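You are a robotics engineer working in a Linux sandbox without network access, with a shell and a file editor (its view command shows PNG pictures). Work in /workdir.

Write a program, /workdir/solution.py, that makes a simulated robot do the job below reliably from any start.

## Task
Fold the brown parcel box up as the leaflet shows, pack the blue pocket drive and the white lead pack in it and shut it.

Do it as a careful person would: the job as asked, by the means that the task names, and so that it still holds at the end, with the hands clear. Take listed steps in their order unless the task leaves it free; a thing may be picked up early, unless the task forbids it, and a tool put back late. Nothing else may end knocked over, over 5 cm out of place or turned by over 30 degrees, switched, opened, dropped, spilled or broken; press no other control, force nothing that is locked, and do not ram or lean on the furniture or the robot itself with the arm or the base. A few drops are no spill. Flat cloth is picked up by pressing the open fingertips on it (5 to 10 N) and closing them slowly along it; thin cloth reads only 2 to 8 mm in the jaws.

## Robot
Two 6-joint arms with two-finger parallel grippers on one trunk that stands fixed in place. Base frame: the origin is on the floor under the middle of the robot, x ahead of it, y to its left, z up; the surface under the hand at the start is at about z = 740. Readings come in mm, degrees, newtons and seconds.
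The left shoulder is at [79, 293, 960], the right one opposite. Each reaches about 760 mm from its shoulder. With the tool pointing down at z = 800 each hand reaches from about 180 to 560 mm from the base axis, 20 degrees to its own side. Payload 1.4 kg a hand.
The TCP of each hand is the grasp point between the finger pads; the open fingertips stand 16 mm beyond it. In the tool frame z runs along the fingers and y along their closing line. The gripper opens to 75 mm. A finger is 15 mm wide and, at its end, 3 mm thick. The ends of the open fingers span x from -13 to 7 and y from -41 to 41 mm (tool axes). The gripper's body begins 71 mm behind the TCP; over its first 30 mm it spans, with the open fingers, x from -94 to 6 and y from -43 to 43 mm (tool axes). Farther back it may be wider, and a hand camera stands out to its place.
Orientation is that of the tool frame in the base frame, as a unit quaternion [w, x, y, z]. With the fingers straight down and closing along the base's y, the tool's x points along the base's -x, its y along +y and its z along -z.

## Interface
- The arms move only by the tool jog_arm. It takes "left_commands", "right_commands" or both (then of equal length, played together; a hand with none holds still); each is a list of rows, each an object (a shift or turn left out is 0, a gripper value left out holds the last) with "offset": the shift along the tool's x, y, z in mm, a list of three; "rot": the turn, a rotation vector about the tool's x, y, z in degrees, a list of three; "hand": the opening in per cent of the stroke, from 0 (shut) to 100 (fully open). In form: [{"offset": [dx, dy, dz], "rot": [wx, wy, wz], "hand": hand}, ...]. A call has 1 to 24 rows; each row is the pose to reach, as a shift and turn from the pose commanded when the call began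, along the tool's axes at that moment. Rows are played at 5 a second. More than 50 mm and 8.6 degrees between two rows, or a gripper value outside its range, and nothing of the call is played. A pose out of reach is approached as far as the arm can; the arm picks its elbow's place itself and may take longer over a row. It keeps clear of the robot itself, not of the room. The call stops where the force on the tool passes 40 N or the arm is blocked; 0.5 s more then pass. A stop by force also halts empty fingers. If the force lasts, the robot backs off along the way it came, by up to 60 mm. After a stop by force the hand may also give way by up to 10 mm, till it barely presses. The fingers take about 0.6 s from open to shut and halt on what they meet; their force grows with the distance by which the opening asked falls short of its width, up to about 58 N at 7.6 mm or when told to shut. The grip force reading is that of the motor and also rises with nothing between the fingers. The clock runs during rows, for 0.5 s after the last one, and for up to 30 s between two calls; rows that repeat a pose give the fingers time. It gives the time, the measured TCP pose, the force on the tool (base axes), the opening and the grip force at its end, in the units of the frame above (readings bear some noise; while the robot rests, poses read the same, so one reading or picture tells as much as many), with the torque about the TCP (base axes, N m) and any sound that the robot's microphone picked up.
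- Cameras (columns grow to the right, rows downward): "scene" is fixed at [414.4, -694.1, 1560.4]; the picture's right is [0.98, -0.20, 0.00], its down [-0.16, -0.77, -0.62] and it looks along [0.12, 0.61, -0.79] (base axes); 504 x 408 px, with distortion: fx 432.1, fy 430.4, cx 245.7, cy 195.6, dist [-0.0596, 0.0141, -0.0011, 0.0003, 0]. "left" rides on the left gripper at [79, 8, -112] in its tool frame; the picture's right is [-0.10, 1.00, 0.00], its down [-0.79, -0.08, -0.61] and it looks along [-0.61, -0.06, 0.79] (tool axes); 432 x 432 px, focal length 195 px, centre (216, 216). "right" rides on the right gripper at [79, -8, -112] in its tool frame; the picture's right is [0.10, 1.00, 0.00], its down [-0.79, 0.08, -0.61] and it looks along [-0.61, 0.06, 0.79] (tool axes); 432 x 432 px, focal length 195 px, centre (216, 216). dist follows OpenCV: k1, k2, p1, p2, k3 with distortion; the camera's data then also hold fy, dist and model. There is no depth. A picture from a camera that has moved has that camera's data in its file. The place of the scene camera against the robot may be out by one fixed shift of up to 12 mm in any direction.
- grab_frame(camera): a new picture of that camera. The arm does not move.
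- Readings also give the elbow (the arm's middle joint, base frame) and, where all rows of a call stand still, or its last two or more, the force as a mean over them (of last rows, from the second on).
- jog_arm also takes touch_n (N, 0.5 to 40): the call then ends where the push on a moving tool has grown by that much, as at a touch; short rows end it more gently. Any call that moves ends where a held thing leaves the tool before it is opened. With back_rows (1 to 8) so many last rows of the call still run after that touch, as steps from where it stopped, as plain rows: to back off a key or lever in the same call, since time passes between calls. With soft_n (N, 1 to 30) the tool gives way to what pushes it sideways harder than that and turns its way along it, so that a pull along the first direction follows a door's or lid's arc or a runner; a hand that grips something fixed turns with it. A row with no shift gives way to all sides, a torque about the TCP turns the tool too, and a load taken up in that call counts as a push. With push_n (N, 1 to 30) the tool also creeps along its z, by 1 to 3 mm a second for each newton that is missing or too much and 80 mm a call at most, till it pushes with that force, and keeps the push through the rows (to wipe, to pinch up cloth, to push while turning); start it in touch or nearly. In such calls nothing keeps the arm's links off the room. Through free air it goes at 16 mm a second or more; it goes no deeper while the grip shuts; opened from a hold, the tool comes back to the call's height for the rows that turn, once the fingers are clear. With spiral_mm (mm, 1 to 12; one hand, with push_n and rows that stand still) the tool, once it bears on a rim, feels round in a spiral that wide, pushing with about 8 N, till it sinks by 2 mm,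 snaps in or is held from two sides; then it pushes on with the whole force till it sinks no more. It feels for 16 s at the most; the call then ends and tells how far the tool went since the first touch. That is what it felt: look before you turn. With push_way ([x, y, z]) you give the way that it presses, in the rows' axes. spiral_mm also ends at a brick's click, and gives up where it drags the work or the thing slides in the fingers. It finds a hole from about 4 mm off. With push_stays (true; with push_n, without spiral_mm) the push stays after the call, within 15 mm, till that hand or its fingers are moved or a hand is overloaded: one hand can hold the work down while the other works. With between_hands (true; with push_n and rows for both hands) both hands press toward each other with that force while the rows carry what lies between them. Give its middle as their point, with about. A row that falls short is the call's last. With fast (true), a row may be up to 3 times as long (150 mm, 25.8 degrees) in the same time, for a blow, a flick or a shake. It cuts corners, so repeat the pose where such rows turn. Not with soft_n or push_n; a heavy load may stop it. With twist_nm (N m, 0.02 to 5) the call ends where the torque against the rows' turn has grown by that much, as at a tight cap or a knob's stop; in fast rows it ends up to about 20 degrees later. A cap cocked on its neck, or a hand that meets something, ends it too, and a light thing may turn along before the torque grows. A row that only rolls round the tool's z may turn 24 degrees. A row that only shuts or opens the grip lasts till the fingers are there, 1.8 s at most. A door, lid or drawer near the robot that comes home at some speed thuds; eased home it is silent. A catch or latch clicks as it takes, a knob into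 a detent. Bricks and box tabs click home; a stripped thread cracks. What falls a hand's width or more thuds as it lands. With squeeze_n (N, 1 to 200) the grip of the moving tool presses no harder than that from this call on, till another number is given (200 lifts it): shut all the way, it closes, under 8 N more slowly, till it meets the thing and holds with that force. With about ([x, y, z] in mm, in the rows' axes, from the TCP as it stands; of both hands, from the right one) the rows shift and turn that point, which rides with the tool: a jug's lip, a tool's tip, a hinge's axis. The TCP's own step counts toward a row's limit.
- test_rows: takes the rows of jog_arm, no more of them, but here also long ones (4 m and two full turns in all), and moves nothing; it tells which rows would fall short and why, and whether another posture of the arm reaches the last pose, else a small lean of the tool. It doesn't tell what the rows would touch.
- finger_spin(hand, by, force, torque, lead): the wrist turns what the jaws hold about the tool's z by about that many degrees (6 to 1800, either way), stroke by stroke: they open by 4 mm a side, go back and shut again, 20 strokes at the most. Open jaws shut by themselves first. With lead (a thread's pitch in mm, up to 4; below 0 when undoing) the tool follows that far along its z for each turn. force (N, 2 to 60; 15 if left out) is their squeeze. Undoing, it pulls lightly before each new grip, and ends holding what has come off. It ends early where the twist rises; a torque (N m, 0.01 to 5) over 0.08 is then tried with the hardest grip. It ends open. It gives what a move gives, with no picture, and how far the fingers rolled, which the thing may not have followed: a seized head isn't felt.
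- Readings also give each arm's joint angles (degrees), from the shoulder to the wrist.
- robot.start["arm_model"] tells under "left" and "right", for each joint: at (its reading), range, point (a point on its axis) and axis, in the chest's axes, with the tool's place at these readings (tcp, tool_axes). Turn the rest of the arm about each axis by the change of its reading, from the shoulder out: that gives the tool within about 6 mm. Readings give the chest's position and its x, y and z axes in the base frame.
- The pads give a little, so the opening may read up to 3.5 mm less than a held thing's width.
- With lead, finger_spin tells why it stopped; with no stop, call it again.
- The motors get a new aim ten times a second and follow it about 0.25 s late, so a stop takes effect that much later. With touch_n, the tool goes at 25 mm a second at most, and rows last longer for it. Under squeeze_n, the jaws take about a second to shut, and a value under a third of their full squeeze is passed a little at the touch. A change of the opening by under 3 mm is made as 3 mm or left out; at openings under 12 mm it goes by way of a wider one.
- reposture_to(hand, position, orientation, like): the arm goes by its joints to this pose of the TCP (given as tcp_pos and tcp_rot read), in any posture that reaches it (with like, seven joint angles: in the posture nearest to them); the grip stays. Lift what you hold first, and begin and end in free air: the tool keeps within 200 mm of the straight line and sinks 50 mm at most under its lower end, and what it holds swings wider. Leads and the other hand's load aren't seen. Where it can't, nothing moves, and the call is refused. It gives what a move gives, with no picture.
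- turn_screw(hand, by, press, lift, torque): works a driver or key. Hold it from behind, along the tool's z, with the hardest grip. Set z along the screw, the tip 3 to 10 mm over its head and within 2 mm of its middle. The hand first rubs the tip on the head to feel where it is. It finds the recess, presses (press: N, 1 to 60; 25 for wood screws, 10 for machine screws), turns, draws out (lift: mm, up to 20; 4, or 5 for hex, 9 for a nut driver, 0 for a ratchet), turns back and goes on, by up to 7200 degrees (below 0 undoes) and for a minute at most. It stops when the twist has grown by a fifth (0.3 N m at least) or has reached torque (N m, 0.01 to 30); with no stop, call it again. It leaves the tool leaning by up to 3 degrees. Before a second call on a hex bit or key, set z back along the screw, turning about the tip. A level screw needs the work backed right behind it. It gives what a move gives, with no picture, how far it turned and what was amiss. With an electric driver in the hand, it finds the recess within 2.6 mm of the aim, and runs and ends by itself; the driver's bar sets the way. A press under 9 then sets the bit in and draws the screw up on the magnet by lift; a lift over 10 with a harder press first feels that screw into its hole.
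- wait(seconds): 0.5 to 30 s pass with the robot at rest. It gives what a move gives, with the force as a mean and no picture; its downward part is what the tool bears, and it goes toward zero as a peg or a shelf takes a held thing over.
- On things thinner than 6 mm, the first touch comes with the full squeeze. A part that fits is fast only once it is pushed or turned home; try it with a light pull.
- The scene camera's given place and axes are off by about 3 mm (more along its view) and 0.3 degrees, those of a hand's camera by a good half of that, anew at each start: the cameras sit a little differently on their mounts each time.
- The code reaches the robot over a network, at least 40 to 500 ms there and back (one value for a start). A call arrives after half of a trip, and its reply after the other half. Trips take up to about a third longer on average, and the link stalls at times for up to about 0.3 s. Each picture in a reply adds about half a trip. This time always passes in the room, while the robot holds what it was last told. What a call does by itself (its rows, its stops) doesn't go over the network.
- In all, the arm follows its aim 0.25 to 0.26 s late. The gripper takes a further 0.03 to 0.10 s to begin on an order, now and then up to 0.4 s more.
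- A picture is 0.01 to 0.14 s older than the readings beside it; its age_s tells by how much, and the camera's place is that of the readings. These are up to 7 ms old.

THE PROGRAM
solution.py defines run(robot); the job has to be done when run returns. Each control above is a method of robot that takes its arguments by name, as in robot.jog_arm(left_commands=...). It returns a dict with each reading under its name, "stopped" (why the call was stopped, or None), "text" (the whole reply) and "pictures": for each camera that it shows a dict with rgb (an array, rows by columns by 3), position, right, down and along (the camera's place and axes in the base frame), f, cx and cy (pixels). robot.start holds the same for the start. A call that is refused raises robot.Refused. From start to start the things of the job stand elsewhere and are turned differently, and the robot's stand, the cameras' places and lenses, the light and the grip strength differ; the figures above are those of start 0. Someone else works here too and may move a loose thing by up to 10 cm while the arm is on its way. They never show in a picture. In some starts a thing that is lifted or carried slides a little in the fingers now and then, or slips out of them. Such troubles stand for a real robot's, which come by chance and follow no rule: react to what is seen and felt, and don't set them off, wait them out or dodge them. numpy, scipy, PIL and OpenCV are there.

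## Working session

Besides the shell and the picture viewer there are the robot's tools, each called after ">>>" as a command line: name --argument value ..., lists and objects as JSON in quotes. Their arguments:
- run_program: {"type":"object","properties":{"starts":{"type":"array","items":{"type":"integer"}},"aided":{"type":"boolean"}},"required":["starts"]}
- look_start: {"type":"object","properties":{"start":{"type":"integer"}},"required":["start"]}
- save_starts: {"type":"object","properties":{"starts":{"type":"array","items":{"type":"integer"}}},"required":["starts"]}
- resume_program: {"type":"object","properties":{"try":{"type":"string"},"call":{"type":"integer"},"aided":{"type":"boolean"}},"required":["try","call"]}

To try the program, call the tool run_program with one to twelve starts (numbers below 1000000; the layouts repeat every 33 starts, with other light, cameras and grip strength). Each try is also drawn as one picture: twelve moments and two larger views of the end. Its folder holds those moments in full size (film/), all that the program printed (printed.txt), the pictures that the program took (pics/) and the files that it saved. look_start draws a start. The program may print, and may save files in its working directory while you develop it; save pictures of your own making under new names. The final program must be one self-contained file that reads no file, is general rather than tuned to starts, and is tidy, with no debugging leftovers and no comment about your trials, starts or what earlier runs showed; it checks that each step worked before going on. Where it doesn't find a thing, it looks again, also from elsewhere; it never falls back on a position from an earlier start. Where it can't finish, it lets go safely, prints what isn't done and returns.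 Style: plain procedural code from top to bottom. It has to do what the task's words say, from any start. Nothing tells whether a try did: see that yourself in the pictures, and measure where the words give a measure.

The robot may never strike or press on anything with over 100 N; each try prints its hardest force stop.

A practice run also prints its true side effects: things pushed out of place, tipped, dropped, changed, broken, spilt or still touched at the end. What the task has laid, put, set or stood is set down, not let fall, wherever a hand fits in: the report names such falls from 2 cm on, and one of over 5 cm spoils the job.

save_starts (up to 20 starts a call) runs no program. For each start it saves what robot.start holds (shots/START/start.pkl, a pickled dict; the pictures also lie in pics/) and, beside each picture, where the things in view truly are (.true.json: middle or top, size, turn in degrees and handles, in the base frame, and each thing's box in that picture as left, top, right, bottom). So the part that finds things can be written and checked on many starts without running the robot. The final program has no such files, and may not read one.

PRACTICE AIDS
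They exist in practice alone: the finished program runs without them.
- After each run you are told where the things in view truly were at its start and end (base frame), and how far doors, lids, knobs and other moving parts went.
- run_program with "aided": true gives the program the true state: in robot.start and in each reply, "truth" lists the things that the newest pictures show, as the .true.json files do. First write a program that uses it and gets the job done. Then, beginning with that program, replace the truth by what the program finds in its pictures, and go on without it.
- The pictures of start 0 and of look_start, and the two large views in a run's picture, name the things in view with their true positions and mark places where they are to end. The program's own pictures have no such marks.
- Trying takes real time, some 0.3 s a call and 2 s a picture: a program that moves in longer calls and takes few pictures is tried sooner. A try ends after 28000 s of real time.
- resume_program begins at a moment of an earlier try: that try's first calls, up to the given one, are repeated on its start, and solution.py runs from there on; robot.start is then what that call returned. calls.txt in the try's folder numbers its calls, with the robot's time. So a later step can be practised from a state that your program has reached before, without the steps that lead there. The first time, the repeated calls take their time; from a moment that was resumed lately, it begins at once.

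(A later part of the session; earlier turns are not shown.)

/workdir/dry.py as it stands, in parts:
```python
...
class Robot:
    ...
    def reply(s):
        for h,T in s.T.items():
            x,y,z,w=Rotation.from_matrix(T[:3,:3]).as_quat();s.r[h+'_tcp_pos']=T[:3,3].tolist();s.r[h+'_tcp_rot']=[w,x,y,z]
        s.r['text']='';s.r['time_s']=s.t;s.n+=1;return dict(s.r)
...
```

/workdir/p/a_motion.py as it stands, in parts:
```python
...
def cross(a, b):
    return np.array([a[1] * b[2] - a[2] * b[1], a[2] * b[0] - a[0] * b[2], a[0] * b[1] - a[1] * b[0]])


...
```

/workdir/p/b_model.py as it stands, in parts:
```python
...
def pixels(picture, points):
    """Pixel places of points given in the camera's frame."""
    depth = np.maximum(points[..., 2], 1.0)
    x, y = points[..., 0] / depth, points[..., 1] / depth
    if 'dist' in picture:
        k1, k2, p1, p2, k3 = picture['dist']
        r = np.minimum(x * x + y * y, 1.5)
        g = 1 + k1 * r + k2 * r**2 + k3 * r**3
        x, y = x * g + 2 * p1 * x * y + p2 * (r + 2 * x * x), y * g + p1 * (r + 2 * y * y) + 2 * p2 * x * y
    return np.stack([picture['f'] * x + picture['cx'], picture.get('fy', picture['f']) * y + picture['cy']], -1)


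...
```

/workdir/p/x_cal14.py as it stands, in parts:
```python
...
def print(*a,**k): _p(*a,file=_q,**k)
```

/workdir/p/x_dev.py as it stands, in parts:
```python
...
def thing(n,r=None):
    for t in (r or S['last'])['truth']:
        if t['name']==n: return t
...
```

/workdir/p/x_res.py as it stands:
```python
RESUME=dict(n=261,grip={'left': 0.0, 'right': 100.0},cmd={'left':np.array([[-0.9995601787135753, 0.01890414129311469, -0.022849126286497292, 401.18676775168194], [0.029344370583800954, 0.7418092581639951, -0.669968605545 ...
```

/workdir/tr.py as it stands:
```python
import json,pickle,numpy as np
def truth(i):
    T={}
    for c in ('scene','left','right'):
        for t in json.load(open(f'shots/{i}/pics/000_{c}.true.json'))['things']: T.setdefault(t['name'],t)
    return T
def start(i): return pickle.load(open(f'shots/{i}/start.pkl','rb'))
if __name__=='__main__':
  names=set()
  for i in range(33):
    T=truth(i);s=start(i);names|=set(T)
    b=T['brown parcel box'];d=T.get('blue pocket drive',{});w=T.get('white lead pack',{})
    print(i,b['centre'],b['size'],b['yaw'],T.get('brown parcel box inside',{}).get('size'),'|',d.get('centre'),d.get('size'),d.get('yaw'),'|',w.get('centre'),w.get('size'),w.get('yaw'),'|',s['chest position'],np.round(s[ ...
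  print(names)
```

View /workdir/v/a.png

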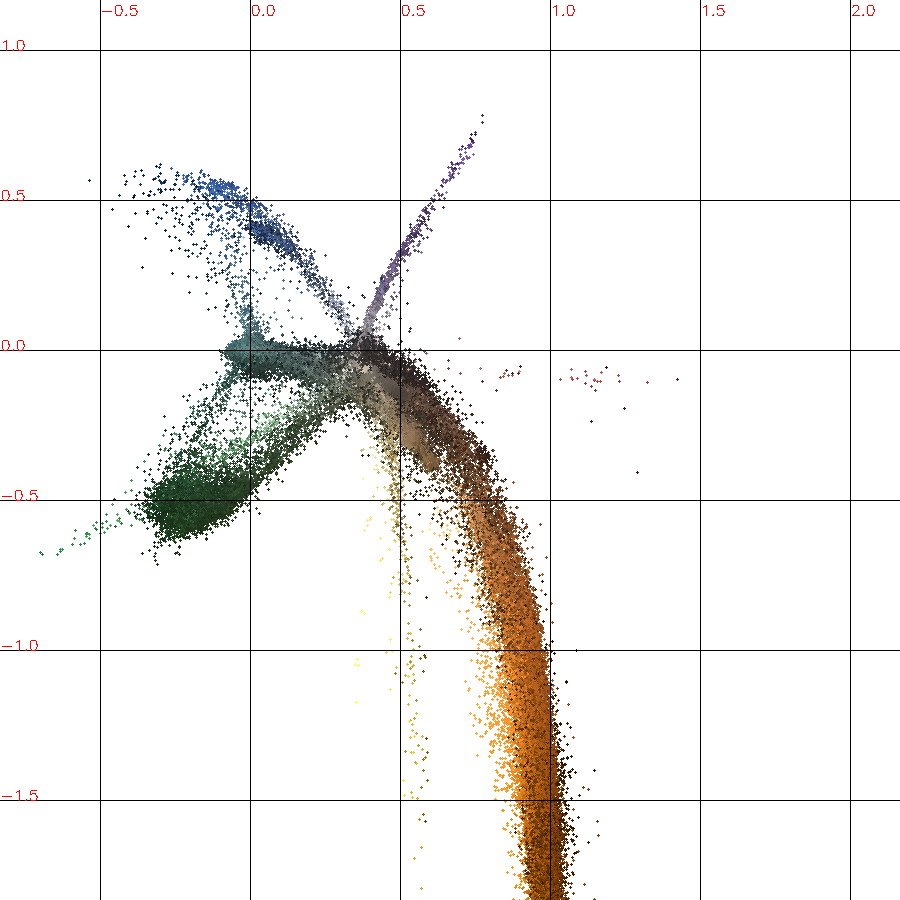

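```bash
mkdir -p /workdir/f; cd /workdir; cat > f/a_geometry.py <<'E'
"""Folds a parcel box from its flat blank, packs the drive and the lead pack in it and shuts it."""
import re

import cv2
import numpy as np
from scipy.optimize import least_squares
from scipy.spatial.transform import Rotation

X, Y, Z = np.eye(3)
NONE = np.zeros(3)
HANDS = ('left', 'right')
SIDE = {'left': 1.0, 'right': -1.0}
TABLE = 740.0
TIP = 16.0
OPEN = 75.0

# What is known during a run: the robot, its last reply, the commanded poses, the fitted arms, the things.
S = {}


class Failed(Exception):
    """A step that did not work."""


# ---------------------------------------------------------------- geometry

def sin(degrees):
    return np.sin(np.radians(degrees))


def cos(degrees):
    return np.cos(np.radians(degrees))


def bearing(y, x):
    return np.degrees(np.arctan2(y, x))


def wrapped(degrees):
    return (degrees + 180) % 360 - 180


def dot(a, b):
    return (a * b).sum(-1)


def unit(v):
    return np.asarray(v, float) / (np.linalg.norm(v, axis=-1, keepdims=True) + 1e-12)


def turn(axis, degrees=1.0):
    return cv2.Rodrigues(np.radians(degrees) * np.asarray(axis, float))[0]


def turn_vector(R):
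    return np.degrees(Rotation.from_matrix(R).as_rotvec())


def frame(p=NONE, R=np.eye(3)):
    T = np.eye(4)
    T[:3, :3], T[:3, 3] = R, p
    return T


def inv(T):
    return frame(-T[:3, :3].T @ T[:3, 3], T[:3, :3].T)


def at(T, points):
    return np.asarray(points, float) @ T[:3, :3].T + T[:3, 3]


def blend(A, B, t):
    R = A[:3, :3] @ turn(turn_vector(A[:3, :3].T @ B[:3, :3]), t)
    return frame(A[:3, 3] + t * (B[:3, 3] - A[:3, 3]), R)


def apart(A, B):
    return np.linalg.norm(A[:3, 3] - B[:3, 3]), np.linalg.norm(turn_vector(A[:3, :3].T @ B[:3, :3]))


def on_table(places, flip=1.0):
    """Frames on the table for places (x, y, heading); a flip of -1 mirrors the frame's x."""
    x, y, heading = np.moveaxis(np.asarray(places, float), -1, 0)
    T = np.tile(np.eye(4), x.shape + (1, 1))
    T[..., 0, 0], T[..., 1, 0] = flip * cos(heading), flip * sin(heading)
    T[..., 0, 1], T[..., 1, 1] = -sin(heading), cos(heading)
    T[..., 0, 3], T[..., 1, 3], T[..., 2, 3] = x, y, TABLE
    return T


def lattice(*ranges):
    return np.stack(np.meshgrid(*ranges, indexing='ij'), -1).reshape(-1, len(ranges)).astype(float)


def around(reach, step):
    return np.arange(-int(reach / step), int(reach / step) + 1) * float(step)


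def tool_axes(camera_side, lean=0.0):
    """Axes of a tool that points down, its camera to that side and its top leaning the same way."""
    x = unit(camera_side)
    return turn(np.cross(Z, x), lean) @ np.column_stack([x, np.cross(-Z, x), -Z])


def tip_at(point, R, gap=0.0, way=X, across=-3.0):
    """The tool's pose with a fingertip at the point: of jaws open by gap, the finger that lies that way."""
    return frame(np.asarray(point, float) - R @ (across, np.sign(R[:, 1] @ way) * gap / 2, TIP), R)


# ---------------------------------------------------------------- the arms

UPPER, FORE, WRIST, FORE_BEND = 264.0, 252.2, 74.0, 103.77
WRIST_IN_TOOL = np.array([-44.0, 0.0, -166.3])
LOW = np.array([-140.0, -88.0, 20.0, -88.0, -88.0, -118.0])
HIGH = np.array([140.0, 118.0, 175.0, 88.0, 88.0, 118.0])
LONGEST = 514.0

# What is fitted for each arm: joint offsets, shift and tilt of its mount, turn and shift of its camera.
ARM_MEAN = np.array([0, 0.5, 0, 0, 0, 0] + [0, 0, -2] + [0, -1.0] + [0, 0, 0] + [0, 0, 0], float)
ARM_SPREAD = np.array([1.5, 1, 1, 3, 3, 3] + [10, 6, 4] + [0.3, 0.4] + [0.2] * 3 + [1.5] * 3, float)

# Degrees for each N m: what a joint bends unread, and what its motor yields; then its play in degrees.
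SAG = np.array([0.03, 0.03, 0.06, 0.2, 0.38, 0.12])
GIVE = np.array([0.22, 0.19, 0.28, 4.4, 4.8, 4.6])
PLAY = np.array([0.0, 0.0, 0.0, 0.1, 0.12, 0.2])


def arm_base(hand):
    return np.array([60.0, 300.0 * SIDE[hand], 960.0])


def chain(hand, q):
    """Points and axes of the six joints, and the tool's pose."""
    out, across, _ = turn(Z, q[0]).T
    rise = np.array([90 - q[1], FORE_BEND - q[1] - q[2], 90 - q[1] - q[2] - q[3]])
    links = np.outer(cos(rise), out) + np.outer(sin(rise), Z)
    shoulder = arm_base(hand) + 20 * out
    elbow = shoulder + UPPER * links[0]
    knuckle = elbow + FORE * links[1]
    wrist = knuckle + WRIST * links[2]
    hinge = sin(rise[2]) * out - cos(rise[2]) * Z
    R = np.column_stack([hinge, across, links[2]]) @ turn(X, q[4]) @ turn(Z, q[5])
    points = np.array([arm_base(hand), shoulder, elbow, knuckle, wrist, wrist])
    return points, np.array([Z, across, across, across, hinge, R[:, 2]]), frame(wrist - R @ WRIST_IN_TOOL, R)


def joints_for(hand, T):
    """Joint angles for tool poses, and by how many mm the arm could stretch farther."""
    R = T[..., :3, :3]
    wrist = R @ WRIST_IN_TOOL + T[..., :3, 3] - arm_base(hand)
    out = unit(wrist * (1, 1, 0))
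    across = np.cross(Z, out)
    lean = np.clip(dot(R[..., 2], across), -0.9999, 0.9999)
    link = unit(R[..., 2] - lean[..., None] * across)
    hinge = np.cross(across, link)
    knuckle = wrist - WRIST * link
    r, h = dot(knuckle, out) - 20, knuckle[..., 2]
    d = np.clip(np.hypot(r, h), 20, UPPER + FORE - 0.01)
    q1 = 90 - bearing(h, r) - np.degrees(np.arccos((UPPER**2 + d**2 - FORE**2) / (2 * UPPER * d)))
    q2 = np.degrees(np.arccos((d**2 - UPPER**2 - FORE**2) / (2 * UPPER * FORE))) + FORE_BEND - 90
    pitch = wrapped(bearing(link[..., 2], dot(link, out)) + 90) - 90
    q = np.stack([bearing(out[..., 1], out[..., 0]), q1, q2, 90 - q1 - q2 - pitch, -np.degrees(np.arcsin(lean)),
                  bearing(-dot(R[..., 1], hinge), dot(R[..., 0], hinge))], -1)
    return q, LONGEST - np.hypot(r, h)


def joint_errors(hand, q, fit):
    """True minus read joint angles: offsets, and sag and play under the arm's weight."""
    points, axes, T = chain(hand, q)
    centres = np.array([points[0], (points[1] + points[2]) / 2, (points[2] + points[3]) / 2,
                        (points[3] + points[4]) / 2, at(T, (-44, 0, -150)), at(T, (-35, 0, -85))])
    weights = np.triu(np.tile([0.0, 14.7, 9.8, 4.9, 3.9, 6.9], (6, 1)))
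    lever = (weights @ centres - weights.sum(1)[:, None] * points) / 1000
    torque = lever[:, 0] * axes[:, 1] - lever[:, 1] * axes[:, 0]
    return fit[:6] + SAG * torque + PLAY * np.tanh(torque / 0.05)


def mount(hand, fit):
    return frame(arm_base(hand) + fit[6:9], turn((*fit[9:11], 0))) @ frame(-arm_base(hand))


def true_pose(hand, read, fit):
    q = joints_for(hand, read)[0]
    return mount(hand, fit) @ chain(hand, q + joint_errors(hand, q, fit))[2]


def command_for(hand, wanted, push=NONE, where=(-3, 0, TIP)):
    """The pose to command so that the tool truly stands as wanted and pushes so at that point of it."""
    fit = S['fit'][hand]
    q = joints_for(hand, inv(mount(hand, fit)) @ wanted)[0]
    points, axes, T = chain(hand, q)
    torque = dot(np.cross(at(T, where) - points, push), axes) / 1000
    return chain(hand, np.clip(q - joint_errors(hand, q, fit) + GIVE * torque, LOW, HIGH))[2]


def reach_margin(hand, T):
    """How far true tool poses are from the arm's limits and the robot's stand, in degrees or steps of 3 mm."""
    fit = S['fit'][hand]
    q, stretch = joints_for(hand, inv(mount(hand, fit)) @ T)
    q = q - fit[:6]
    corners = np.array([(0, 0, TIP), (105, 0, -112), (-94, 45, -85), (-94, -45, -85), (0, 70, -60), (0, -70, -60)])
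    nearest = (T[..., 0, :3] @ corners.T).min(-1) + T[..., 0, 3]
    return np.minimum(np.minimum(q - LOW, HIGH - q).min(-1), np.minimum(stretch, nearest - 150) / 3)


def read_pose(reply, hand):
    w, x, y, z = reply[hand + '_tcp_rot']
    return frame(reply[hand + '_tcp_pos'], Rotation.from_quat([x, y, z, w]).as_matrix())
E
cat > f/b_things.py <<'E'
# ---------------------------------------------------------------- the things

# The blank in its own frame: x across, y from the front wall to the lid, z up from the table.
CARD, HALF_X, HALF_Y, WALL, EAR_Y = 3.0, 84.0, 81.6, 49.0, 78.3
STRIP, INNER, LID, FLAP, WING_X, WING = 6.7, 46.7, 152.9, 40.0, 79.4, 40.6
MARK = {1: '+', -1: '-'}


def both_halves(half):
    return half + [(-x, y) for x, y in half[::-1]]


def blank_panels():
    """name: (parent, point on the crease, crease axis, outline), parents first."""
    panels = {
        'base': (None, None, None, both_halves([(84, -81.6), (84, 81.6)])),
        'front': ('base', (0, -81.6), -X, both_halves([(84, -130.6), (84, -81.6)])),
        'top': ('front', (0, -130.6), -X, both_halves([(81, -137.3), (81, -130.6)])),
        'inner': ('top', (0, -137.3), -X, both_halves([(28.3, -184), (31.3, -187), (60.8, -187), (63.8, -184),
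                                                       (78.1, -184), (81, -137.3)])),
        'back': ('base', (0, 81.6), X, both_halves([(84, 81.6), (84, 130.6)])),
        'lid': ('back', (0, 130.6), X, both_halves([(79.4, 130.6), (79.4, 283.5)])),
        'flap': ('lid', (0, 283.5), X, both_halves([(75, 283.5), (62, 323.5)])),
    }
    for s, mark in MARK.items():
        shapes = {
            'side': ('base', (84, 0), -s * Y, [(84, -78.3), (133, -78.3), (133, 78.3), (84, 78.3)]),
            'front ear': ('side' + mark, (0, -78.3), -X, [(87.4, -137.8), (120.5, -137.8), (131.1, -119.8),
                                                          (131.1, -78.3), (87.4, -78.3)]),
            'back ear': ('side' + mark, (0, 78.3), X, [(87.4, 78.3), (131.1, 78.3), (131.1, 115.3), (120.8, 134.5),
                                                       (87.4, 134.5)]),
            'wing': ('lid', (79.4, 0), -s * Y, [(79.4, 137), (92, 141.6), (103.3, 152.7), (120, 179.5), (120, 261),
                                                (79.4, 277)]),
        }
        for name, (parent, point, axis, outline) in shapes.items():
            panels[name + mark] = (parent, (s * point[0], point[1]), axis, [(s * x, y) for x, y in outline[::s]])
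    return panels


def new_thing(name, colour, thick, panels, holes=()):
    """A thing made of flat panels, with points along their edges and a chart of them at 2 pixels a mm."""
    owner, points, normals = [], [], []
    chart = np.full((1400, 1400), 255, np.uint8)
    outlines = [(k, k, panel[3]) for k, panel in enumerate(panels.values())] + [(0, 255, hole) for hole in holes]
    for k, ink, outline in outlines:
        corners = np.array([(x, y, 0.0) for x, y in outline])
        cv2.fillPoly(chart, [np.round(corners[:, :2] * 2 + 700).astype(np.int32)], ink)
        for a, b in zip(corners, np.roll(corners, -1, 0)):
            n = int(np.linalg.norm(b - a) / 4 + 0.3)
            owner += [k] * n
            points += [a + (b - a) * (i + 0.5) / n for i in range(n)]
            normals += [np.cross(unit(b - a), Z)] * n
    return dict(name=name, colour=colour, thick=thick, panels=panels, chart=chart, owner=np.array(owner),
                points=np.array(points), normals=np.array(normals), place=None, flip=1.0, floor=0.0,
                angles={part: 0.0 for part in list(panels)[1:]})


def new_box():
    slots = [[(s * x, y) for x, y in [(28.4, -78.2), (28.4, -72.5), (63.6, -72.5), (63.6, -78.2)][::s]] for s in MARK]
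    return new_thing('box', 'card', CARD, blank_panels(), slots)


def new_item(name, colour, length, width, height):
    outline = both_halves([(width / 2, -length / 2), (width / 2, length / 2)])
    return dict(new_thing(name, colour, height, {'body': (None, None, None, outline)}), width=width)


def pose_of(thing):
    return on_table(thing['place'], thing['flip'])


def panel_frames(thing, angles):
    """The frames of the panels' mid-planes in the thing's frame, for crease angles in degrees (0 is flat)."""
    frames = {}
    for name, (parent, point, axis, _) in thing['panels'].items():
        if parent is None:
            frames[name] = frame(Z * (thing['floor'] + thing['thick'] / 2))
        else:
            R, p = turn(axis, angles[name]), np.array([*point, 0.0])
            frames[name] = frames[parent] @ frame(p - R @ p, R)
    return np.array(list(frames.values()))


def placed(frames, owner, points):
    return dot(frames[owner, :3, :3], points[:, None]) + frames[owner, :3, 3]


def cast(thing, frames, eye, rays, panels):
    """Depth and number of the first face of these panels that each ray meets; -1 where it meets none."""
    depth, face = np.full(len(rays), np.inf), np.full(len(rays), -1)
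    for k in panels:
        start, way = at(inv(frames[k]), eye), rays @ frames[k, :3, :3]
        for level in (-thing['thick'] / 2, thing['thick'] / 2):
            t = (level - start[2]) / (way[:, 2] + 1e-9)
            cell = np.clip((start[:2] + t[:, None] * way[:, :2]) * 2 + 700.5, 0, 1399).astype(int)
            met = (t > 0) & (t < depth) & (thing['chart'][cell[:, 1], cell[:, 0]] == k)
            depth[met], face[met] = t[met], k
    return depth, face
E
cat > f/c_vision.py <<'E'
# ---------------------------------------------------------------- seeing

def new_view(picture):
    """A picture with its camera's pose and a mask for each colour, told apart from the table's own hue."""
    rgb = picture['rgb'].astype(np.float32)
    light = np.log(cv2.GaussianBlur(rgb, (0, 0), 0.7) + 4)
    red, blue, bright = light[..., 0] - light[..., 1], light[..., 2] - light[..., 1], light[..., 1]
    top = (red < -0.25) & (np.abs(blue) < 0.25) & (bright > 4)
    usual = [np.median(part[top]) for part in (red, blue, bright)] if top.sum() > 500 else (-0.36, 0.0, 4.8)
    red, blue, bright = red - usual[0], blue - usual[1], bright - usual[2]
    white = (np.abs(red - 0.33) < 0.17) & (np.abs(blue) < 0.18) & (bright > 0.15)
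    masks = dict(table=(np.abs(red) < 0.16) & (np.abs(blue) < 0.16) & (bright > -1.1),
                 card=(red > 0.42) & (red < 0.8) & (blue < -0.14) & (blue > -0.8) & (red - blue > 0.64),
                 blue=(blue > 0.22) & (red < 0.35),
                 white=white | (blue < -0.17) & (red < 0.3) & (bright > -0.3))
    u, _, vt = np.linalg.svd(np.column_stack([picture['right'], picture['down'], picture['along']]))
    lens = {key: picture[key] for key in ('f', 'fy', 'cx', 'cy', 'dist') if key in picture}
    return dict(lens, rgb=rgb, bright=bright, pose=frame(picture['position'], u @ vt),
                **{name: mask.astype(np.float32) for name, mask in masks.items()})


def pixels(view, points):
    """Pixel places of points given in the camera's frame."""
    depth = np.maximum(points[..., 2], 1.0)
    x, y = points[..., 0] / depth, points[..., 1] / depth
    if 'dist' in view:
        k1, k2, p1, p2, k3 = view['dist']
        r = np.minimum(x * x + y * y, 1.5)
        g = 1 + k1 * r + k2 * r**2 + k3 * r**3
        x, y = x * g + 2 * p1 * x * y + p2 * (r + 2 * x * x), y * g + p1 * (r + 2 * y * y) + 2 * p2 * x * y
    return np.stack([view['f'] * x + view['cx'], view.get('fy', view['f']) * y + view['cy']], -1)


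def sample(image, uv):
    """The image's values at rows of pixel places; 0 outside it."""
    if uv.size == 0:
        return np.zeros(uv.shape[:-1] + image.shape[2:], np.float32)
    uv = np.clip(uv, -9, 9999).astype(np.float32)
    return cv2.remap(image, uv[..., 0], uv[..., 1], cv2.INTER_LINEAR, borderMode=cv2.BORDER_CONSTANT)


CELL = 4.0
CORNER = np.array([60.0, -840.0])
CELLS = (220, 360)


def top_view(views, colour, height=0.0):
    """Which cells of the table show that colour in one of the views."""
    cells = CORNER + CELL * lattice(range(CELLS[0]), range(CELLS[1]))
    points = np.column_stack([cells, np.full(len(cells), TABLE + height)]).reshape(*CELLS, 3)
    return np.max([sample(view[colour], pixels(view, at(inv(view['pose']), points))) for view in views], 0)


def find_anywhere(views, thing):
    """The place where the flat thing's shape best matches its colour, seen from above, and how well (to 1)."""
    own, table = top_view(views, thing['colour'], thing['thick']), top_view(views, 'table', thing['thick'])
    offsets = lattice(*[around(360 if thing['angles'] else 80, CELL)] * 2)
    size, best = int(np.sqrt(len(offsets))), (-np.inf, None)
    for heading in range(0, 360 if thing['angles'] else 180, 5):
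        cell = np.clip(offsets @ turn(Z, heading)[:2, :2] * 2 + 700, 0, 1399).astype(int)
        shape = (thing['chart'][cell[:, 1], cell[:, 0]] < 255).astype(np.float32).reshape(size, size)
        ring = cv2.dilate(shape, np.ones((9, 9))) - shape
        shape, ring = shape / shape.sum(), ring / ring.sum()
        score = (cv2.filter2D(own, -1, shape - ring, borderType=cv2.BORDER_CONSTANT)
                 + cv2.filter2D(table, -1, ring - shape, borderType=cv2.BORDER_CONSTANT)) / 2
        peak = np.unravel_index(score.argmax(), CELLS)
        if score[peak] > best[0]:
            best = (score[peak], np.array([*(CORNER + CELL * np.array(peak)), heading]))
    return best[1], best[0]


def outline_in(view, thing, V, frames):
    """The edge points with nothing of the thing behind them: which, where on their panels, pixels and normals."""
    def seen(points):
        return pixels(view, at(V, placed(frames, thing['owner'], points)))

    points, normals = thing['points'], thing['normals']
    middle = seen(points)
    across = unit((seen(points + np.cross(Z, normals)) - middle)[:, ::-1] * (1, -1))
    across *= np.sign(dot(seen(points + normals) - middle, across))[:, None]
    points = points + np.outer(np.sign(dot(seen(points + Z) - middle, across)), Z) * thing['thick'] / 2
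    uv, ahead = seen(points), at(V, placed(frames, thing['owner'], points))
    beside = ahead + np.pad(across, ((0, 0), (0, 1))) * ahead[:, 2:] * 2.5 / view['f']
    clear = cast(thing, frames, inv(V)[:3, 3], beside @ V[:3, :3], range(len(frames)))[1] < 0
    keep = clear & (ahead[:, 2] > 20) & (uv > 6).all(1) & (uv < np.array(view['bright'].shape[::-1]) - 7).all(1)
    return np.nonzero(keep)[0], points[keep], uv[keep], across[keep]


def edges_near(view, colour, uv, across, reach):
    """How many pixels off each point that colour gives way to the table's, and whether it does at all."""
    steps = np.arange(-reach - 3, reach + 3.01, 0.5)
    line = uv[:, None] + steps[:, None] * across[:, None]
    own, table, rgb = sample(view[colour], line), sample(view['table'], line), sample(view['rgb'], line)
    inside = np.maximum(own[:, :-12], own[:, 2:-10])
    outside = np.maximum(table[:, 12:], table[:, 10:-2])
    hue = rgb - rgb.mean(-1, keepdims=True)
    change = np.linalg.norm(hue[:, 4:-8] - hue[:, 8:-4], axis=-1)
    score = change * (inside > 0.6) * (outside > 0.6) * (1 - 0.5 * np.abs(steps[6:-6]) / reach)
    best, rows = score.argmax(1), np.arange(len(uv))
    window = hue[rows[:, None], best[:, None] + np.arange(13)]
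    first, last = window[:, :3].mean(1, keepdims=True), window[:, -3:].mean(1, keepdims=True)
    share = np.clip(dot(window - last, first - last) / (dot(first - last, first - last) + 1e-6), 0, 1)
    return steps[best] + (share.sum(1) - 0.5) / 2, score[rows, best] > 3


def search_place(views, thing, reach, swing):
    """Shifts the thing to where its outline best parts its colour from the table's, in ever finer steps."""
    frames = panel_frames(thing, thing['angles'])
    while reach > 4:
        step = max(reach / 8, 2.0)
        shifts = lattice(around(reach, step), around(reach, step), around(swing, max(swing / 6, 0.7)))
        poses = on_table(thing['place'] + shifts, thing['flip'])
        score = -np.linalg.norm(shifts * (1, 1, 3), axis=1) / reach
        for view in views:
            which = outline_in(view, thing, inv(view['pose']) @ pose_of(thing), frames)[0][::2]
            V = inv(view['pose']) @ poses
            for side in (1, -1):
                points = thing['points'][which] + side * (step + 1) * thing['normals'][which]
                ahead = placed(frames, thing['owner'][which], points) @ V[:, :3, :3].transpose(0, 2, 1) + V[:, None, :3, 3]
                score += side * sample(view['table'] - view[thing['colour']], pixels(view, ahead)).sum(1)
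        thing['place'] = thing['place'] + shifts[score.argmax()]
        reach, swing = reach / 5, swing / 4


def search_crease(views, box, name, reach):
    """Sets a crease to the angle that best explains where card is seen and how its faces are shaded."""
    names = list(box['panels'])
    moving = [names.index(name)]
    moving += [k for k in range(len(names)) if box['panels'][names[k]][0] == name]
    moving += [k for k in range(len(names)) if box['panels'][names[k]][0] in [names[m] for m in moving[1:]]]
    expected, step = box['angles'][name], max(reach / 10, 1.0)
    angles = expected + around(reach, step)
    choices = [panel_frames(box, {**box['angles'], name: angle}) for angle in angles]
    cost = 20 * ((angles - expected) / reach)**2
    for view in views:
        row, column = np.nonzero((view['card'] + view['table'])[::2, ::2])
        card, bright = view['card'][::2, ::2][row, column] > 0, view['bright'][::2, ::2][row, column]
        C = inv(pose_of(box)) @ view['pose']
        rays = np.column_stack([2 * column - view['cx'], 2 * row - view['cy'], 0 * row + view['f']]) @ C[:3, :3].T
        near = np.max([cast(box, frames, C[:3, 3], rays, moving)[1] for frames in choices[::2]], 0) >= 0
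        rays, card, bright = rays[near], card[near], bright[near]
        behind, fixed = cast(box, choices[0], C[:3, 3], rays, set(range(len(names))) - set(moving))
        for i, frames in enumerate(choices):
            depth, face = cast(box, frames, C[:3, 3], rays, moving)
            face = np.where(depth < behind, face, fixed) + 1
            shade = np.bincount(face, bright * card) / (np.bincount(face, card) + 1e-6)
            unlike = np.minimum(((bright - shade[face]) / 0.4)**2, 0.7)
            cost[i] += np.where(card == (face > 0), unlike * card, 1.0).sum()
    box['angles'][name] = angles[cost.argmin()]
    if step > 1.5:
        search_crease(views, box, name, step * 1.5)


def fit_outline(views, thing, reaches, place_spread=20.0, angle_spread=3.0, camera_spread=(0.12, 0.6)):
    """Fits the thing's place, its creases and small errors of the cameras to the edges in the views.

    Gives the share of the outline that was found where it should be, and the solver's result."""
    names = list(thing['angles']) if angle_spread else []
    n = 3 + len(names)
    spread = np.concatenate([np.array([1, 1, 0.4]) * place_spread, np.full(len(names), angle_spread),
                             np.tile(np.repeat(camera_spread, 3), len(views))])
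    place, angles = thing['place'], thing['angles']

    def state(x):
        x = x * spread
        B = on_table(place + x[:3], thing['flip'])
        bent = {**angles, **{name: angles[name] + change for name, change in zip(names, x[3:n])}}
        cameras = [frame(e[3:], turn(e[:3])) @ inv(view['pose']) @ B for view, e in zip(views, x[n:].reshape(-1, 6))]
        return place + x[:3], bent, panel_frames(thing, bent), cameras

    def misfit(x):
        _, _, frames, cameras = state(x)
        errors = [dot(pixels(view, at(V, placed(frames, owner, points))) - found, across)
                  for view, V, (owner, points, found, across) in zip(views, cameras, matches)]
        errors = np.concatenate(errors) / soft
        return np.concatenate([np.sign(errors) * np.sqrt(np.log1p(errors**2)) * soft, x * 0.7])

    x = np.zeros(len(spread))
    for reach in reaches:
        _, _, frames, cameras = state(x)
        matches, soft, right, wrong = [], max(reach / 5, 0.7), 0, 0
        for view, V in zip(views, cameras):
            which, points, uv, across = outline_in(view, thing, V, frames)
            off, found = edges_near(view, thing['colour'], uv, across, reach)
            matches.append((thing['owner'][which][found], points[found], (uv + off[:, None] * across)[found], across[found]))
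            beside = uv[:, None] + np.array([[-3.0], [3.0]]) * across[:, None]
            astray = (sample(view['table'], beside)[:, 0] > 0.5) | (sample(view[thing['colour']], beside)[:, 1] > 0.5)
            right, wrong = right + (found & (np.abs(off) < 2)).sum(), wrong + (astray & ~found).sum()
        result = least_squares(misfit, x, method='lm', max_nfev=6 * len(x), diff_step=None)
        x = result.x
    thing['place'], thing['angles'], _, cameras = state(x)
    return right / (right + wrong + 5), cameras, result.jac / spread
E
cat > t1.py <<'E'
import time
from tr import *
for f in ('a_geometry','b_things','c_vision'): exec(open(f'f/{f}.py').read())
np.set_printoptions(suppress=True,linewidth=200,precision=1)
for i in range(33):
    s=start(i);T=truth(i);t0=time.time();V={c:new_view(p) for c,p in s['pictures'].items()};box=new_box()
    b=T['brown parcel box'];tr=np.array([*b['centre'][:2],b['yaw']]);o=[]
    for vs in (['scene'],['left'],['right']):
        box['place'],sc=find_anywhere([V[c] for c in vs],box);e=box['place']-tr;e[2]=wrapped(e[2]);o.append(f'{e} {sc:.2f}')
        if vs==['scene']:
            q=fit_outline([V['scene']],box,(6,3,3),angle_spread=0)[0];e=box['place']-tr;e[2]=wrapped(e[2]);o.append(f'{e} {q:.2f}')
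    for n,it in (('blue pocket drive',new_item('d','blue',98,54,17)),('white lead pack',new_item('p','white',100,50,20))):
        b=T[n];tr=np.array([*b['centre'][:2],b['yaw']+90]);p,sc=find_anywhere([V['left']],it);e=p-tr;e[2]=wrapped(e[2]*2)/2;o.append(f'{e} {sc:.2f}')
    print(i,' | '.join(o),round(time.time()-t0,1))
E
python3 t1.py
```

```text
0 [ 1. -2.  3.] 0.71 | [-1.  -6.5  0.2] 0.98 | [   5. -106. -162.] 0.48 | [ 13. -10.  -2.] 0.58 | [7. 1. 0.] 0.61 | [ 2. -6.  0.] 0.78 2.3
1 [-9. -7.  0.] 0.78 | [-5.3 -3.7  0.3] 0.91 | [-9.  9.  0.] 0.23 | [-13.  -3.   0.] 0.63 | [-205.   56.  -90.] 0.35 | [-13.   2.  -2.] 0.77 2.3
2 [ 8.  4. -1.] 0.70 | [ 5.9  3.2 -0. ] 0.98 | [-12.   0.  -1.] 0.46 | [-24. -32.   4.] 0.78 | [-8. -6. -2.] 0.72 | [ 3. -4. -4.] 0.87 2.3
3 [-2.  0.  1.] 0.88 | [ 2.1 -0.   0.1] 0.98 | [-10.  24.   1.] 0.43 | [ 10. -20.   1.] 0.54 | [-154.   11.  -57.] 0.44 | [-6. 11. -2.] 0.87 2.3
4 [-3. -2. -1.] 0.75 | [-4.8 -2.1 -0.4] 0.97 | [-11.  14.  -1.] 0.47 | [ 5.  6. -1.] 0.72 | [-5.  1. -4.] 0.76 | [-1.  6. -2.] 0.91 2.3
5 [ 2. 13.  1.] 0.74 | [-1.3  6.1  0.1] 0.94 | [14. 13. 16.] 0.43 | [-14.   5.   1.] 0.69 | [-3. -9.  2.] 0.78 | [ -6. -11.   2.] 0.87 2.3
6 [16. -2. -1.] 0.82 | [15.   3.6  0.4] 0.98 | [-44. 106.  74.] 0.24 | [-12.   6.  -1.] 0.68 | [-138. -166.   -1.] 0.33 | [-28.   9.   4.] 0.63 2.4
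7 [1. 8. 2.] 0.83 | [ 5.7  4.4 -0.2] 0.97 | [ 9. 48.  2.] 0.46 | [-27. -16.   2.] 0.56 | [-185.    2.   -7.] 0.31 | [ 6. 29. -5.] 0.72 2.2
8 [10. -5. -1.] 0.81 | [10.4 -2.4  0.2] 0.98 | [  70.  143. -161.] 0.43 | [-26.  11.  -1.] 0.56 | [-229.   50.  -67.] 0.36 | [ 12. -15.   2.] 0.76 2.2
9 [ -3. -19.   0.] 0.74 | [ -3.6 -15.1   0.4] 0.97 | [-15.   9.   0.] 0.30 | [-11. -15.   0.] 0.73 | [-193.  -62.  -74.] 0.40 | [-15.   4.   2.] 0.82 2.1
10 [ 9. -4.  1.] 0.68 | [ 7.9  0.  -0.1] 0.94 | [209. 352.  51.] 0.20 | [ -3. -12.   1.] 0.76 | [ -8. -19.  -7.] 0.62 | [-7. -6.  0.] 0.77 2.0
11 [ 2. 11.  1.] 0.77 | [ 0.2 12.8 -0.3] 0.98 | [218.  67. -89.] 0.18 | [14. -1.  1.] 0.48 | [-44.  10.  58.] 0.42 | [-14.  29.  -4.] 0.75 2.1
12 [-1. -4.  0.] 0.75 | [-3.7 -1.6  0.2] 0.97 | [99.  8. 20.] 0.29 | [-1. -8. -5.] 0.73 | [61. 24. 88.] 0.35 | [ 51. -20.  -2.] 0.70 2.2
13 [  8. -29.   0.] 0.63 | [  4.2 -15.6  -0.3] 0.98 | [   0.   83. -180.] 0.38 | [ 12. -13.   0.] 0.60 | [ 89. 171. -45.] 0.25 | [ 241. -441.   14.] 0.53 2.1
14 [-9. -1.  0.] 0.87 | [-3.7 -0.9 -0.2] 0.97 | [-245.  243.   55.] 0.16 | [ 3. 39.  0.] 0.67 | [-43.  45.   2.] 0.75 | [105.  81.  89.] 0.55 2.1
15 [5. 1. 2.] 0.69 | [ 7.3 -1.6  0.2] 0.93 | [-31.  13.  -3.] 0.29 | [-19. -15.   2.] 0.65 | [-19.   5.  -5.] 0.66 | [-13.   3.   0.] 0.88 2.0
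16 [15. -1. -1.] 0.60 | [9.1 0.8 0. ] 0.75 | [15. 27.  9.] 0.38 | [ 7.  3. -6.] 0.57 | [-237.  156.   54.] 0.26 | [ 209. -395.   58.] 0.39 2.3
17 [0. 8. 1.] 0.64 | [-4.   1.3  0.1] 0.98 | [-28.  12.   1.] 0.30 | [-36. -12.   6.] 0.70 | [-34.   0.  -6.] 0.35 | [-20.   1.   0.] 0.68 2.2
18 [15.  2.  1.] 0.77 | [12.1  4.6  0.1] 0.98 | [-1. 30.  1.] 0.31 | [ -1. -10.  -4.] 0.71 | [-207.  -14.  -49.] 0.40 | [1. 9. 1.] 0.84 2.2
19 [5. 3. 2.] 0.73 | [-2.2 -1.3  0.3] 0.96 | [ 1. 11. -3.] 0.58 | [  5. -13.  -3.] 0.48 | [ 0.  7. -2.] 0.65 | [ 6.  8. -3.] 0.89 2.2
20 [-7. -8.  0.] 0.69 | [-7.5 -5.6  0.2] 0.98 | [-27.  -8.  -5.] 0.48 | [-19.   8.   0.] 0.78 | [-14.  -9.  -4.] 0.71 | [-5. -7. -5.] 0.89 2.2
21 [ 6. -1. -1.] 0.82 | [ 4.3 -6.1  0. ] 0.98 | [10.  3.  4.] 0.52 | [ 6. 11. -1.] 0.80 | [-5.  0.  2.] 0.68 | [ 1. -2.  1.] 0.86 2.2
22 [  5. -10.   0.] 0.64 | [ -0.5 -15.3   0.2] 0.94 | [ 137. -218. -175.] 0.47 | [-39.   6.   0.] 0.53 | [16. -7.  2.] 0.56 | [ 45. -18.   2.] 0.54 2.2
23 [ -8. -13.   2.] 0.84 | [-2.8 -7.5 -0.2] 0.98 | [   0.  -77. -173.] 0.30 | [-8. -9.  2.] 0.73 | [-235.  101.    2.] 0.43 | [-7. 27.  1.] 0.82 2.2
24 [10.  2. -1.] 0.83 | [-0.8 -0.4 -0.2] 0.95 | [-18.   6.  -1.] 0.33 | [  2. -26.  -1.] 0.65 | [-24.   6.  13.] 0.45 | [-11.   5.  -3.] 0.76 2.1
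25 [-8.  4.  0.] 0.93 | [-1.  10.5 -0.1] 0.98 | [-32.  36.   0.] 0.25 | [-12.   4.   0.] 0.74 | [-28.  13.   0.] 0.64 | [-14.  14.  -4.] 0.80 2.2
26 [13.  1. -3.] 0.74 | [12.9 -3.2 -0.4] 0.97 | [ 341.  361. -108.] 0.16 | [-19.  -7.   2.] 0.79 | [-13.   0.   6.] 0.56 | [  3. -14.   0.] 0.76 2.2
27 [-1.  3.  2.] 0.77 | [-3.2  1.6  0. ] 0.99 | [ 3. 19.  7.] 0.22 | [-17.  -1.   2.] 0.75 | [-270.  106.   39.] 0.42 | [-5. -2.  0.] 0.85 2.2
28 [-2.  9.  2.] 0.75 | [-2.5  1.1  0.1] 0.96 | [-42.  21.  -3.] 0.42 | [ -2. -23.   2.] 0.57 | [-165.   87.  -36.] 0.31 | [-25.   0.   1.] 0.56 2.3
29 [-1.  4. -3.] 0.60 | [-6.2  4.2 -0.1] 0.98 | [ -1. -12.  -3.] 0.50 | [ 15. -24.  -3.] 0.70 | [ 16. -16.  -4.] 0.66 | [10. -8. -1.] 0.88 2.2
30 [-12.  -2.   3.] 0.75 | [-2.   5.7  0.1] 0.97 | [ 156.   54. -102.] 0.22 | [-12. -14.  -2.] 0.69 | [-48.  21.  -6.] 0.77 | [-33.  19.  -5.] 0.86 2.3
31 [-10.  -1.   2.] 0.85 | [-3.5  0.4  0.4] 0.97 | [274. 195. 162.] 0.18 | [-2. 11. -3.] 0.71 | [-16.  26.  -4.] 0.75 | [94. 71. 40.] 0.60 2.2
32 [  0. -10.   2.] 0.51 | [ 1.  -3.5 -0.5] 0.93 | [20.  6. 27.] 0.42 | [-12.  14.   2.] 0.39 | [ 18. -14.  -8.] 0.49 | [22. -8. -5.] 0.87 2.0
```

```bash
cd /workdir; sed -i "s/result = least_squares(misfit, x, method='lm', max_nfev=6 \* len(x), diff_step=None)/result = least_squares(misfit, x, max_nfev=5)/" f/c_vision.py
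cat > t2.py <<'E'
import time,pickle,glob,sys
for f in ('a_geometry','b_things','c_vision'): exec(open(f'f/{f}.py').read())
np.set_printoptions(suppress=True,linewidth=200,precision=1)
FIT={'left':np.array([1.84, 0.5, -0.23, -1.1, 5.52, 2.01, -7.23, 3.35, -1.92, 0.23, -1.23, -0.16, 0.08, 0.11, -0.8, 0.99, -1.77]),
'right':np.array([0.38, 0.75, 0.05, 2.88, 1.69, 4.57, 13.4, -1.03, -1.8, 0.07, -1.14, -0.15, -0.15, -0.07, -0.31, -1.05, -2.59])}
SHORT={'right side':'side+','left side':'side-','right front ear':'front ear+','left front ear':'front ear-','right back ear':'back ear+','left back ear':'back ear-','front wall':'front','wall top':'top','inner wall':'inner','back wall':'back','lid':'lid','lid flap':'flap','right lid wing':'wing+','left lid wing':'wing-'}
rng=np.random.default_rng(0)
def case(run,idx,names):
    L=pickle.load(open(glob.glob(f'runs/{run}*')[0]+'/log.pkl','rb'));views=[];box=new_box()
    for i in idx:
        e=L[i];h=e['cam'];v=new_view(e['pic']);T=read_pose(e['last'],h);x=FIT[h]
        v['pose']=true_pose(h,T,x)@inv(T)@v['pose']@frame(x[14:17],turn(x[11:14]));views.append(v)
    A={};
    for tr in [l['truth'] for l in L[:max(idx)+1]]+[e['last']['truth'],e['truth']]:
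        for t in tr or []:
            if 'now' in t: A[SHORT[t['name'][17:]]]=t['now']
            if t['name']=='brown parcel box': P=np.array([*t['centre'][:2],t['yaw']])
    box['angles'].update(A);A=dict(box['angles'])
    for k in range(2):
        box['place']=P+rng.uniform(-1,1,3)*(15,15,5);box['angles']=dict(A)
        for n in names: box['angles'][n]+=rng.uniform(-15,15)
        t0=time.time();search_place(views,box,32,12);p1=box['place']-P
        fit_outline(views,box,(5,),angle_spread=6)
        for n in names: search_crease(views,box,n,25)
        a1=[box['angles'][n]-A[n] for n in names]
        q=fit_outline(views,box,(3,3))[0]
        print(run,idx,'%.2f'%q,p1,box['place']-P,np.array([A[n] for n in names]),np.array(a1),np.array([box['angles'][n]-A[n] for n in names]),{n:round(box['angles'][n]-A[n]) for n in A if n not in names and abs(box['angles'][n]-A[n])>3},round(time.time()-t0,1))
    return views,box
if __name__=='__main__':
  case('014',[0],['side-']);case('014',[1],['side+'])
  case('027',[2,3],['side+','side-']);case('027',[3],['side+','side-']);case('027',[2],['front ear+','front ear-']);case('027',[3],['back ear+','back ear-'])
  case('020',[1],['front ear+','front ear-']);case('020',[2],['back ear+','back ear-'])
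  case('022',[1,2],['front','top','inner']);case('034',[0,1],['front','top','inner'])
  case('038',[0],['wing+','flap']);case('038',[1],['wing-','flap']);case('051',[1,2],['back','lid','flap']);case('051',[4,5],['back','lid'])
E
python3 t2.py
```

```text
014 [0] 0.94 [-9.9 -0.9 -0.5] [ 0.6 -1.6 -0.3] [73.8] [0.5] [0.9] {} 0.2
014 [0] 0.94 [5.4 0.4 1.1] [ 0.6 -1.2 -0.3] [73.8] [1.6] [1.1] {} 0.2
014 [1] 0.93 [ 1.3 -0.9  0.5] [-1.   0.1  0.1] [35.2] [-0.1] [1.1] {} 0.2
014 [1] 0.93 [0.7 2.  0.3] [-1.1  0.4  0.1] [35.2] [-0.] [1.1] {} 0.2
027 [2, 3] 0.99 [-1.1  1.2  0.7] [-0.6  0.1  0.3] [82.5 85.8] [0.7 2.2] [0.7 1.1] {'front': 3, 'top': -10, 'inner': 5, 'front ear-': -9} 0.5
027 [2, 3] 0.99 [-3.3  1.1  0.9] [-0.6  0.1  0.3] [82.5 85.8] [0.7 0.8] [0.7 1. ] {'front': 3, 'top': -10, 'inner': 4, 'front ear-': -8} 0.5
027 [3] 0.98 [-3.1  2.4  1.2] [-0.9  1.2  0.5] [82.5 85.8] [0.7 0.5] [0.5 0.5] {'back ear-': -4} 0.3
027 [3] 0.98 [-3.3  3.1  0.9] [-0.9  1.2  0.5] [82.5 85.8] [0.6 1.1] [0.5 0.4] {'front ear-': -9, 'back ear-': -3} 0.3
027 [2] 0.98 [-0.4  1.7  0.3] [-1.  -0.5  0.2] [83.3 85.5] [-0.9 -2.5] [-1.2 -3.1] {'top': -7} 0.2
027 [2] 0.98 [-1.3  0.8  0.4] [-1.  -0.4  0.2] [83.3 85.5] [-1.6 -0.7] [-1.9 -1.4] {'front': 3, 'top': -10, 'inner': 3} 0.2
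027 [3] 0.98 [-0.2 -0.3 -0.2] [-0.9  1.2  0.5] [84.4 83.9] [-2.4 -3.3] [-2.6 -3.8] {'front ear-': -6} 0.2
027 [3] 0.98 [0.2 1.3 0.3] [-0.9  1.2  0.5] [84.4 83.9] [-3.2 -1.5] [-3.4 -2.1] {'front ear-': -6} 0.2
020 [1] 0.97 [-1.5  0.9  0.6] [-1.2 -0.2  0.3] [72.3 75.2] [-0.2  1.5] [-0.2  1.1] {'front': 3, 'top': -9} 0.2
020 [1] 0.98 [-1.   1.7  0.1] [-1.2 -0.2  0.3] [72.3 75.2] [1.4 1.1] [1.4 0.7] {'front': 3, 'top': -7} 0.2
020 [2] 0.97 [ 1.  -0.7 -0. ] [-0.1 -0.5  0.4] [74.4 74.8] [-1.  -1.7] [-1.1 -2. ] {'front ear-': -5} 0.2
020 [2] 0.98 [ 0.8 -1.8 -0.2] [-0.1 -0.5  0.4] [74.4 74.8] [-1.3 -1.8] [-1.3 -2. ] {'front ear-': -5} 0.2
022 [1, 2] 0.82 [-0.4  0.9  0.5] [-2.3 -0.9  0.6] [51.3 14.2 69.6] [-2.2  4.1 -3.4] [-0.9  4.  -4. ] {} 0.5
022 [1, 2] 0.84 [-1.1  6.6 -0.9] [-2.4 -1.   0.6] [51.3 14.2 69.6] [-8.3 -0.3 14.6] [-0.1 -4.6  7.9] {'lid': 15} 0.5
034 [0, 1] 0.92 [-1.6  2.9  0.3] [-1.1  0.9  0.4] [89.4 93.5 85.7] [-1.9 -3.2 13.6] [-1.8 -3.7 14.8] {'front ear+': -6, 'front ear-': 13, 'back ear-': -5} 0.5
034 [0, 1] 0.91 [-1.6 -0.3  0.5] [-1.3  0.9  0.4] [89.4 93.5 85.7] [1.1 8.4 2. ] [-0.8  7.5  2.2] {'front ear+': -6, 'front ear-': 8, 'back ear-': -4} 0.5
038 [0] 0.93 [-0.6  2.  -0.2] [-1.1  0.9  0.1] [90.  91.6] [ 2.6 -4.9] [ 0.8 -4.4] {} 0.2
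038 [0] 0.93 [-0.8  0.3  0.3] [-0.9  0.4  0.1] [90.  91.6] [ 1.9 -2.7] [ 0.6 -0.9] {} 0.2
038 [1] 0.95 [-0.6 -2.1  0.2] [ 1.6 -1.7 -0.2] [91.1 91.5] [-0.3 -0.5] [0.8 0.7] {'back ear-': -4} 0.2
038 [1] 0.95 [0.4 0.9 1.1] [ 2.3 -1.9  0.2] [91.1 91.5] [5.7 0. ] [5.6 0.4] {'side-': 4} 0.3
051 [1, 2] 0.89 [-2.7 -0.1  0.1] [-2.6  0.6 -0.3] [ 87.   65.1 100.1] [ 0.7 -1.6 -7.7] [  0.5  -0.4 -10.7] {'front': 5, 'front ear+': 4, 'back ear+': 3} 0.7
051 [1, 2] 0.85 [-4.4 -0.2 -0.5] [-2.7  0.6 -0.4] [ 87.   65.1 100.1] [-2.1  2.6  0.1] [ 0.2 -0.2  4.6] {'front ear+': -3, 'back ear+': 4, 'wing-': -4} 0.8
051 [4, 5] 0.95 [-0.7 -0.2 -0.1] [-2.7 -0.4 -0.4] [87.5 94.3] [-0.9  0.1] [ 2.7 -6.7] {'front ear+': -7, 'back ear+': -4, 'wing+': -5, 'back ear-': -5} 0.7
051 [4, 5] 0.95 [-2.2 -0.2 -0.6] [-2.6 -0.1 -0.5] [87.5 94.3] [ 0.6 -0.8] [ 4.5 -9.1] {'front ear+': -6, 'back ear+': -4, 'wing+': -4, 'front ear-': 3, 'back ear-': -5} 0.7
```

```bash
cd /workdir; cat > txt.py <<'E'
import pickle,glob,re,collections
seen=collections.Counter();ex={}
for d in sorted(glob.glob('runs/*')):
    try: C=pickle.load(open(d+'/calls.pkl','rb'))
    except Exception: continue
    for c in C:
        r=c['r']
        for l in r['text'].split('\n'):
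            if re.match(r'(left|right)[_ ]|chest|time_s',l): continue
            k=re.sub(r'-?[\d.]+','#',l)[:130];seen[k]+=1;ex[k]=(l[:420],r.get('stopped'))
for k,n in seen.most_common(40): print(n,ex[k])
print(list(C[5]['r']))
E
python3 txt.py; tail -5 runs/051*/printed.txt; ls runs/051*
```

```text
103 ('taken', None)
7 ('stops so far: 1, the hardest at 40 N', 'stopped in row 4 (right hand): the force on the tool passed its limit at 40 N (the readings are from after the stop); the commanded pose is now the measured one')
4 ('stopped in row 4 (right hand): the force on the tool passed its limit at 40 N (the readings are from after the stop); the commanded pose is now the measured one', 'stopped in row 4 (right hand): the force on the tool passed its limit at 40 N (the readings are from after the stop); the commanded pose is now the measured one')
3 ('stopped in row 3 (left hand): the force on the tool passed its limit at 40 N (the readings are from after the stop); the commanded pose is now the measured one', 'stopped in row 3 (left hand): the force on the tool passed its limit at 40 N (the readings are from after the stop); the commanded pose is now the measured one')
1 ('stopped in row 5 (left hand): the held thing left the tool; the commanded pose is now the measured one', 'stopped in row 5 (left hand): the held thing left the tool; the commanded pose is now the measured one')
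1 ('heard: click, click', None)
['stopped', 'text', 'taken', 'truth']
calls.pkl
calls.txt
film
film.png
log.pkl
out.txt
pics
printed.txt
solution.py
```

```bash
cd /workdir; python3 - <<'E'
import pickle,glob
C=pickle.load(open(glob.glob('runs/023*')[0]+'/calls.pkl','rb'))
import re
for c in C:
    t=c['r']['text']
    if 'reach' in t or 'short' in t: print(t[:1500]);print(c['r']['stopped'],list(c['r']));break
for d in ('034','051'):
  C=pickle.load(open(glob.glob(f'runs/{d}*')[0]+'/calls.pkl','rb'))
  for c in C:
    if 'heard' in c['r']['text']: print(c['r']['text'][-300:],list(c['r']))
E
cat res.py; cat runs/051*/printed.txt | head; head -5 runs/051*/calls.txt
```

```text
time_s: 477.5
left_tcp_pos: [400.8, -19.1, 752.4]
left_tcp_rot: [0.15, 0.7, 0.681, -0.153]
left_contact_force: [-1.7, 2.4, 26.8]
left_moment: [-0.27, -0.01, -0.15]
left_finger_gap: 0.0
left_grasp_force: 40.7
left_joint angles: [40.3, 48.7, 0.0, 89.2, 26.0, 71.1, -48.5]
left_elbow: [226.2, 158.9, 1134.0]
right_tcp_pos: [368.6, -127.9, 796.0]
right_tcp_rot: [-0.152, 0.695, -0.69, -0.133]
right_contact_force: [-10.7, -0.8, 6.9]
right_moment: [-0.12, 0.44, -0.08]
right_finger_gap: 75.1
right_grasp_force: 0.4
right_joint angles: [25.8, 24.4, 0.0, 119.4, 24.4, 69.9, -62.4]
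right_elbow: [176.1, -243.9, 1200.1]
right hand out of reach, approached as far as the arm can: row 7 (row 7: the arm would meet the other arm; short by 4.0 mm and 0.0 degrees)
right joints allow a turn about the tool's z of: [190.0, -50.0]
chest position: [-0.6, 0.1, 960.2]
chest axes: [[1.0, 0.0, 0.0006], [0.0, 1.0, -0.0001], [-0.0006, 0.0001, 1.0]]
None ['stopped', 'text', 'time_s', 'left_tcp_pos', 'left_tcp_rot', 'left_contact_force', 'left_moment', 'left_finger_gap', 'left_grasp_force', 'left_joint angles', 'left_elbow', 'right_tcp_pos', 'right_tcp_rot', 'right_contact_force', 'right_moment', 'right_finger_gap', 'right_grasp_force', 'right_joint angles', 'right_elbow', 'right hand out of reach, approached as far as the arm can', "right joints allow a turn about the tool's z of", 'chest position', 'chest axes', 'truth']
13.7
right_joint angles: [18.8, 32.7, 0.0, 119.7, 11.2, 58.2, -67.5]
right_elbow: [213.9, -247.8, 1181.9]
left joints allow a turn about the tool's z of: [60.0, -80.0]
chest position: [-0.5, 0.1, 960.2]
chest axes: [[1.0, 0.0, 0.0004], [0.0, 1.0, -0.0001], [-0.0004, 0.0001, 1.0]]
heard: click, click ['stopped', 'text', 'time_s', 'left_tcp_pos', 'left_tcp_rot', 'left_contact_force', 'left_mean force', 'left_moment', 'left_finger_gap', 'left_grasp_force', 'left_joint angles', 'left_elbow', 'right_tcp_pos', 'right_tcp_rot', 'right_contact_force', 'right_mean force', 'right_moment', 'right_finger_gap', 'right_grasp_force', 'right_joint angles', 'right_elbow', "left joints allow a turn about the tool's z of", 'chest position', 'chest axes', 'heard', 'truth']
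# res.py RUN CALL : write p/x_res.py holding the commanded state after that call
import sys,pickle,glob,numpy as np
C=pickle.load(open(glob.glob(f'runs/{sys.argv[1]}*/calls.pkl')[0],'rb'))
c=[c for c in C if c['n']==int(sys.argv[2])][0]
open('p/x_res.py','w').write("RESUME=dict(n=%d,grip=%r,cmd={%s})\n"%(c['n'],{h:float(g) for h,g in c['grip'].items()},','.join("%r:np.array(%r)"%(h,T.tolist()) for h,T in c['cmd'].items())))
pickle.dump(c['r'],open('/tmp/res_reply.pkl','wb'));print(c['r']['time_s'])
1 3.7 s jog_arm
2 5.5 s jog_arm
3 9.3 s jog_arm
4 10.7 s jog_arm
5 11.7 s reposture_to
```

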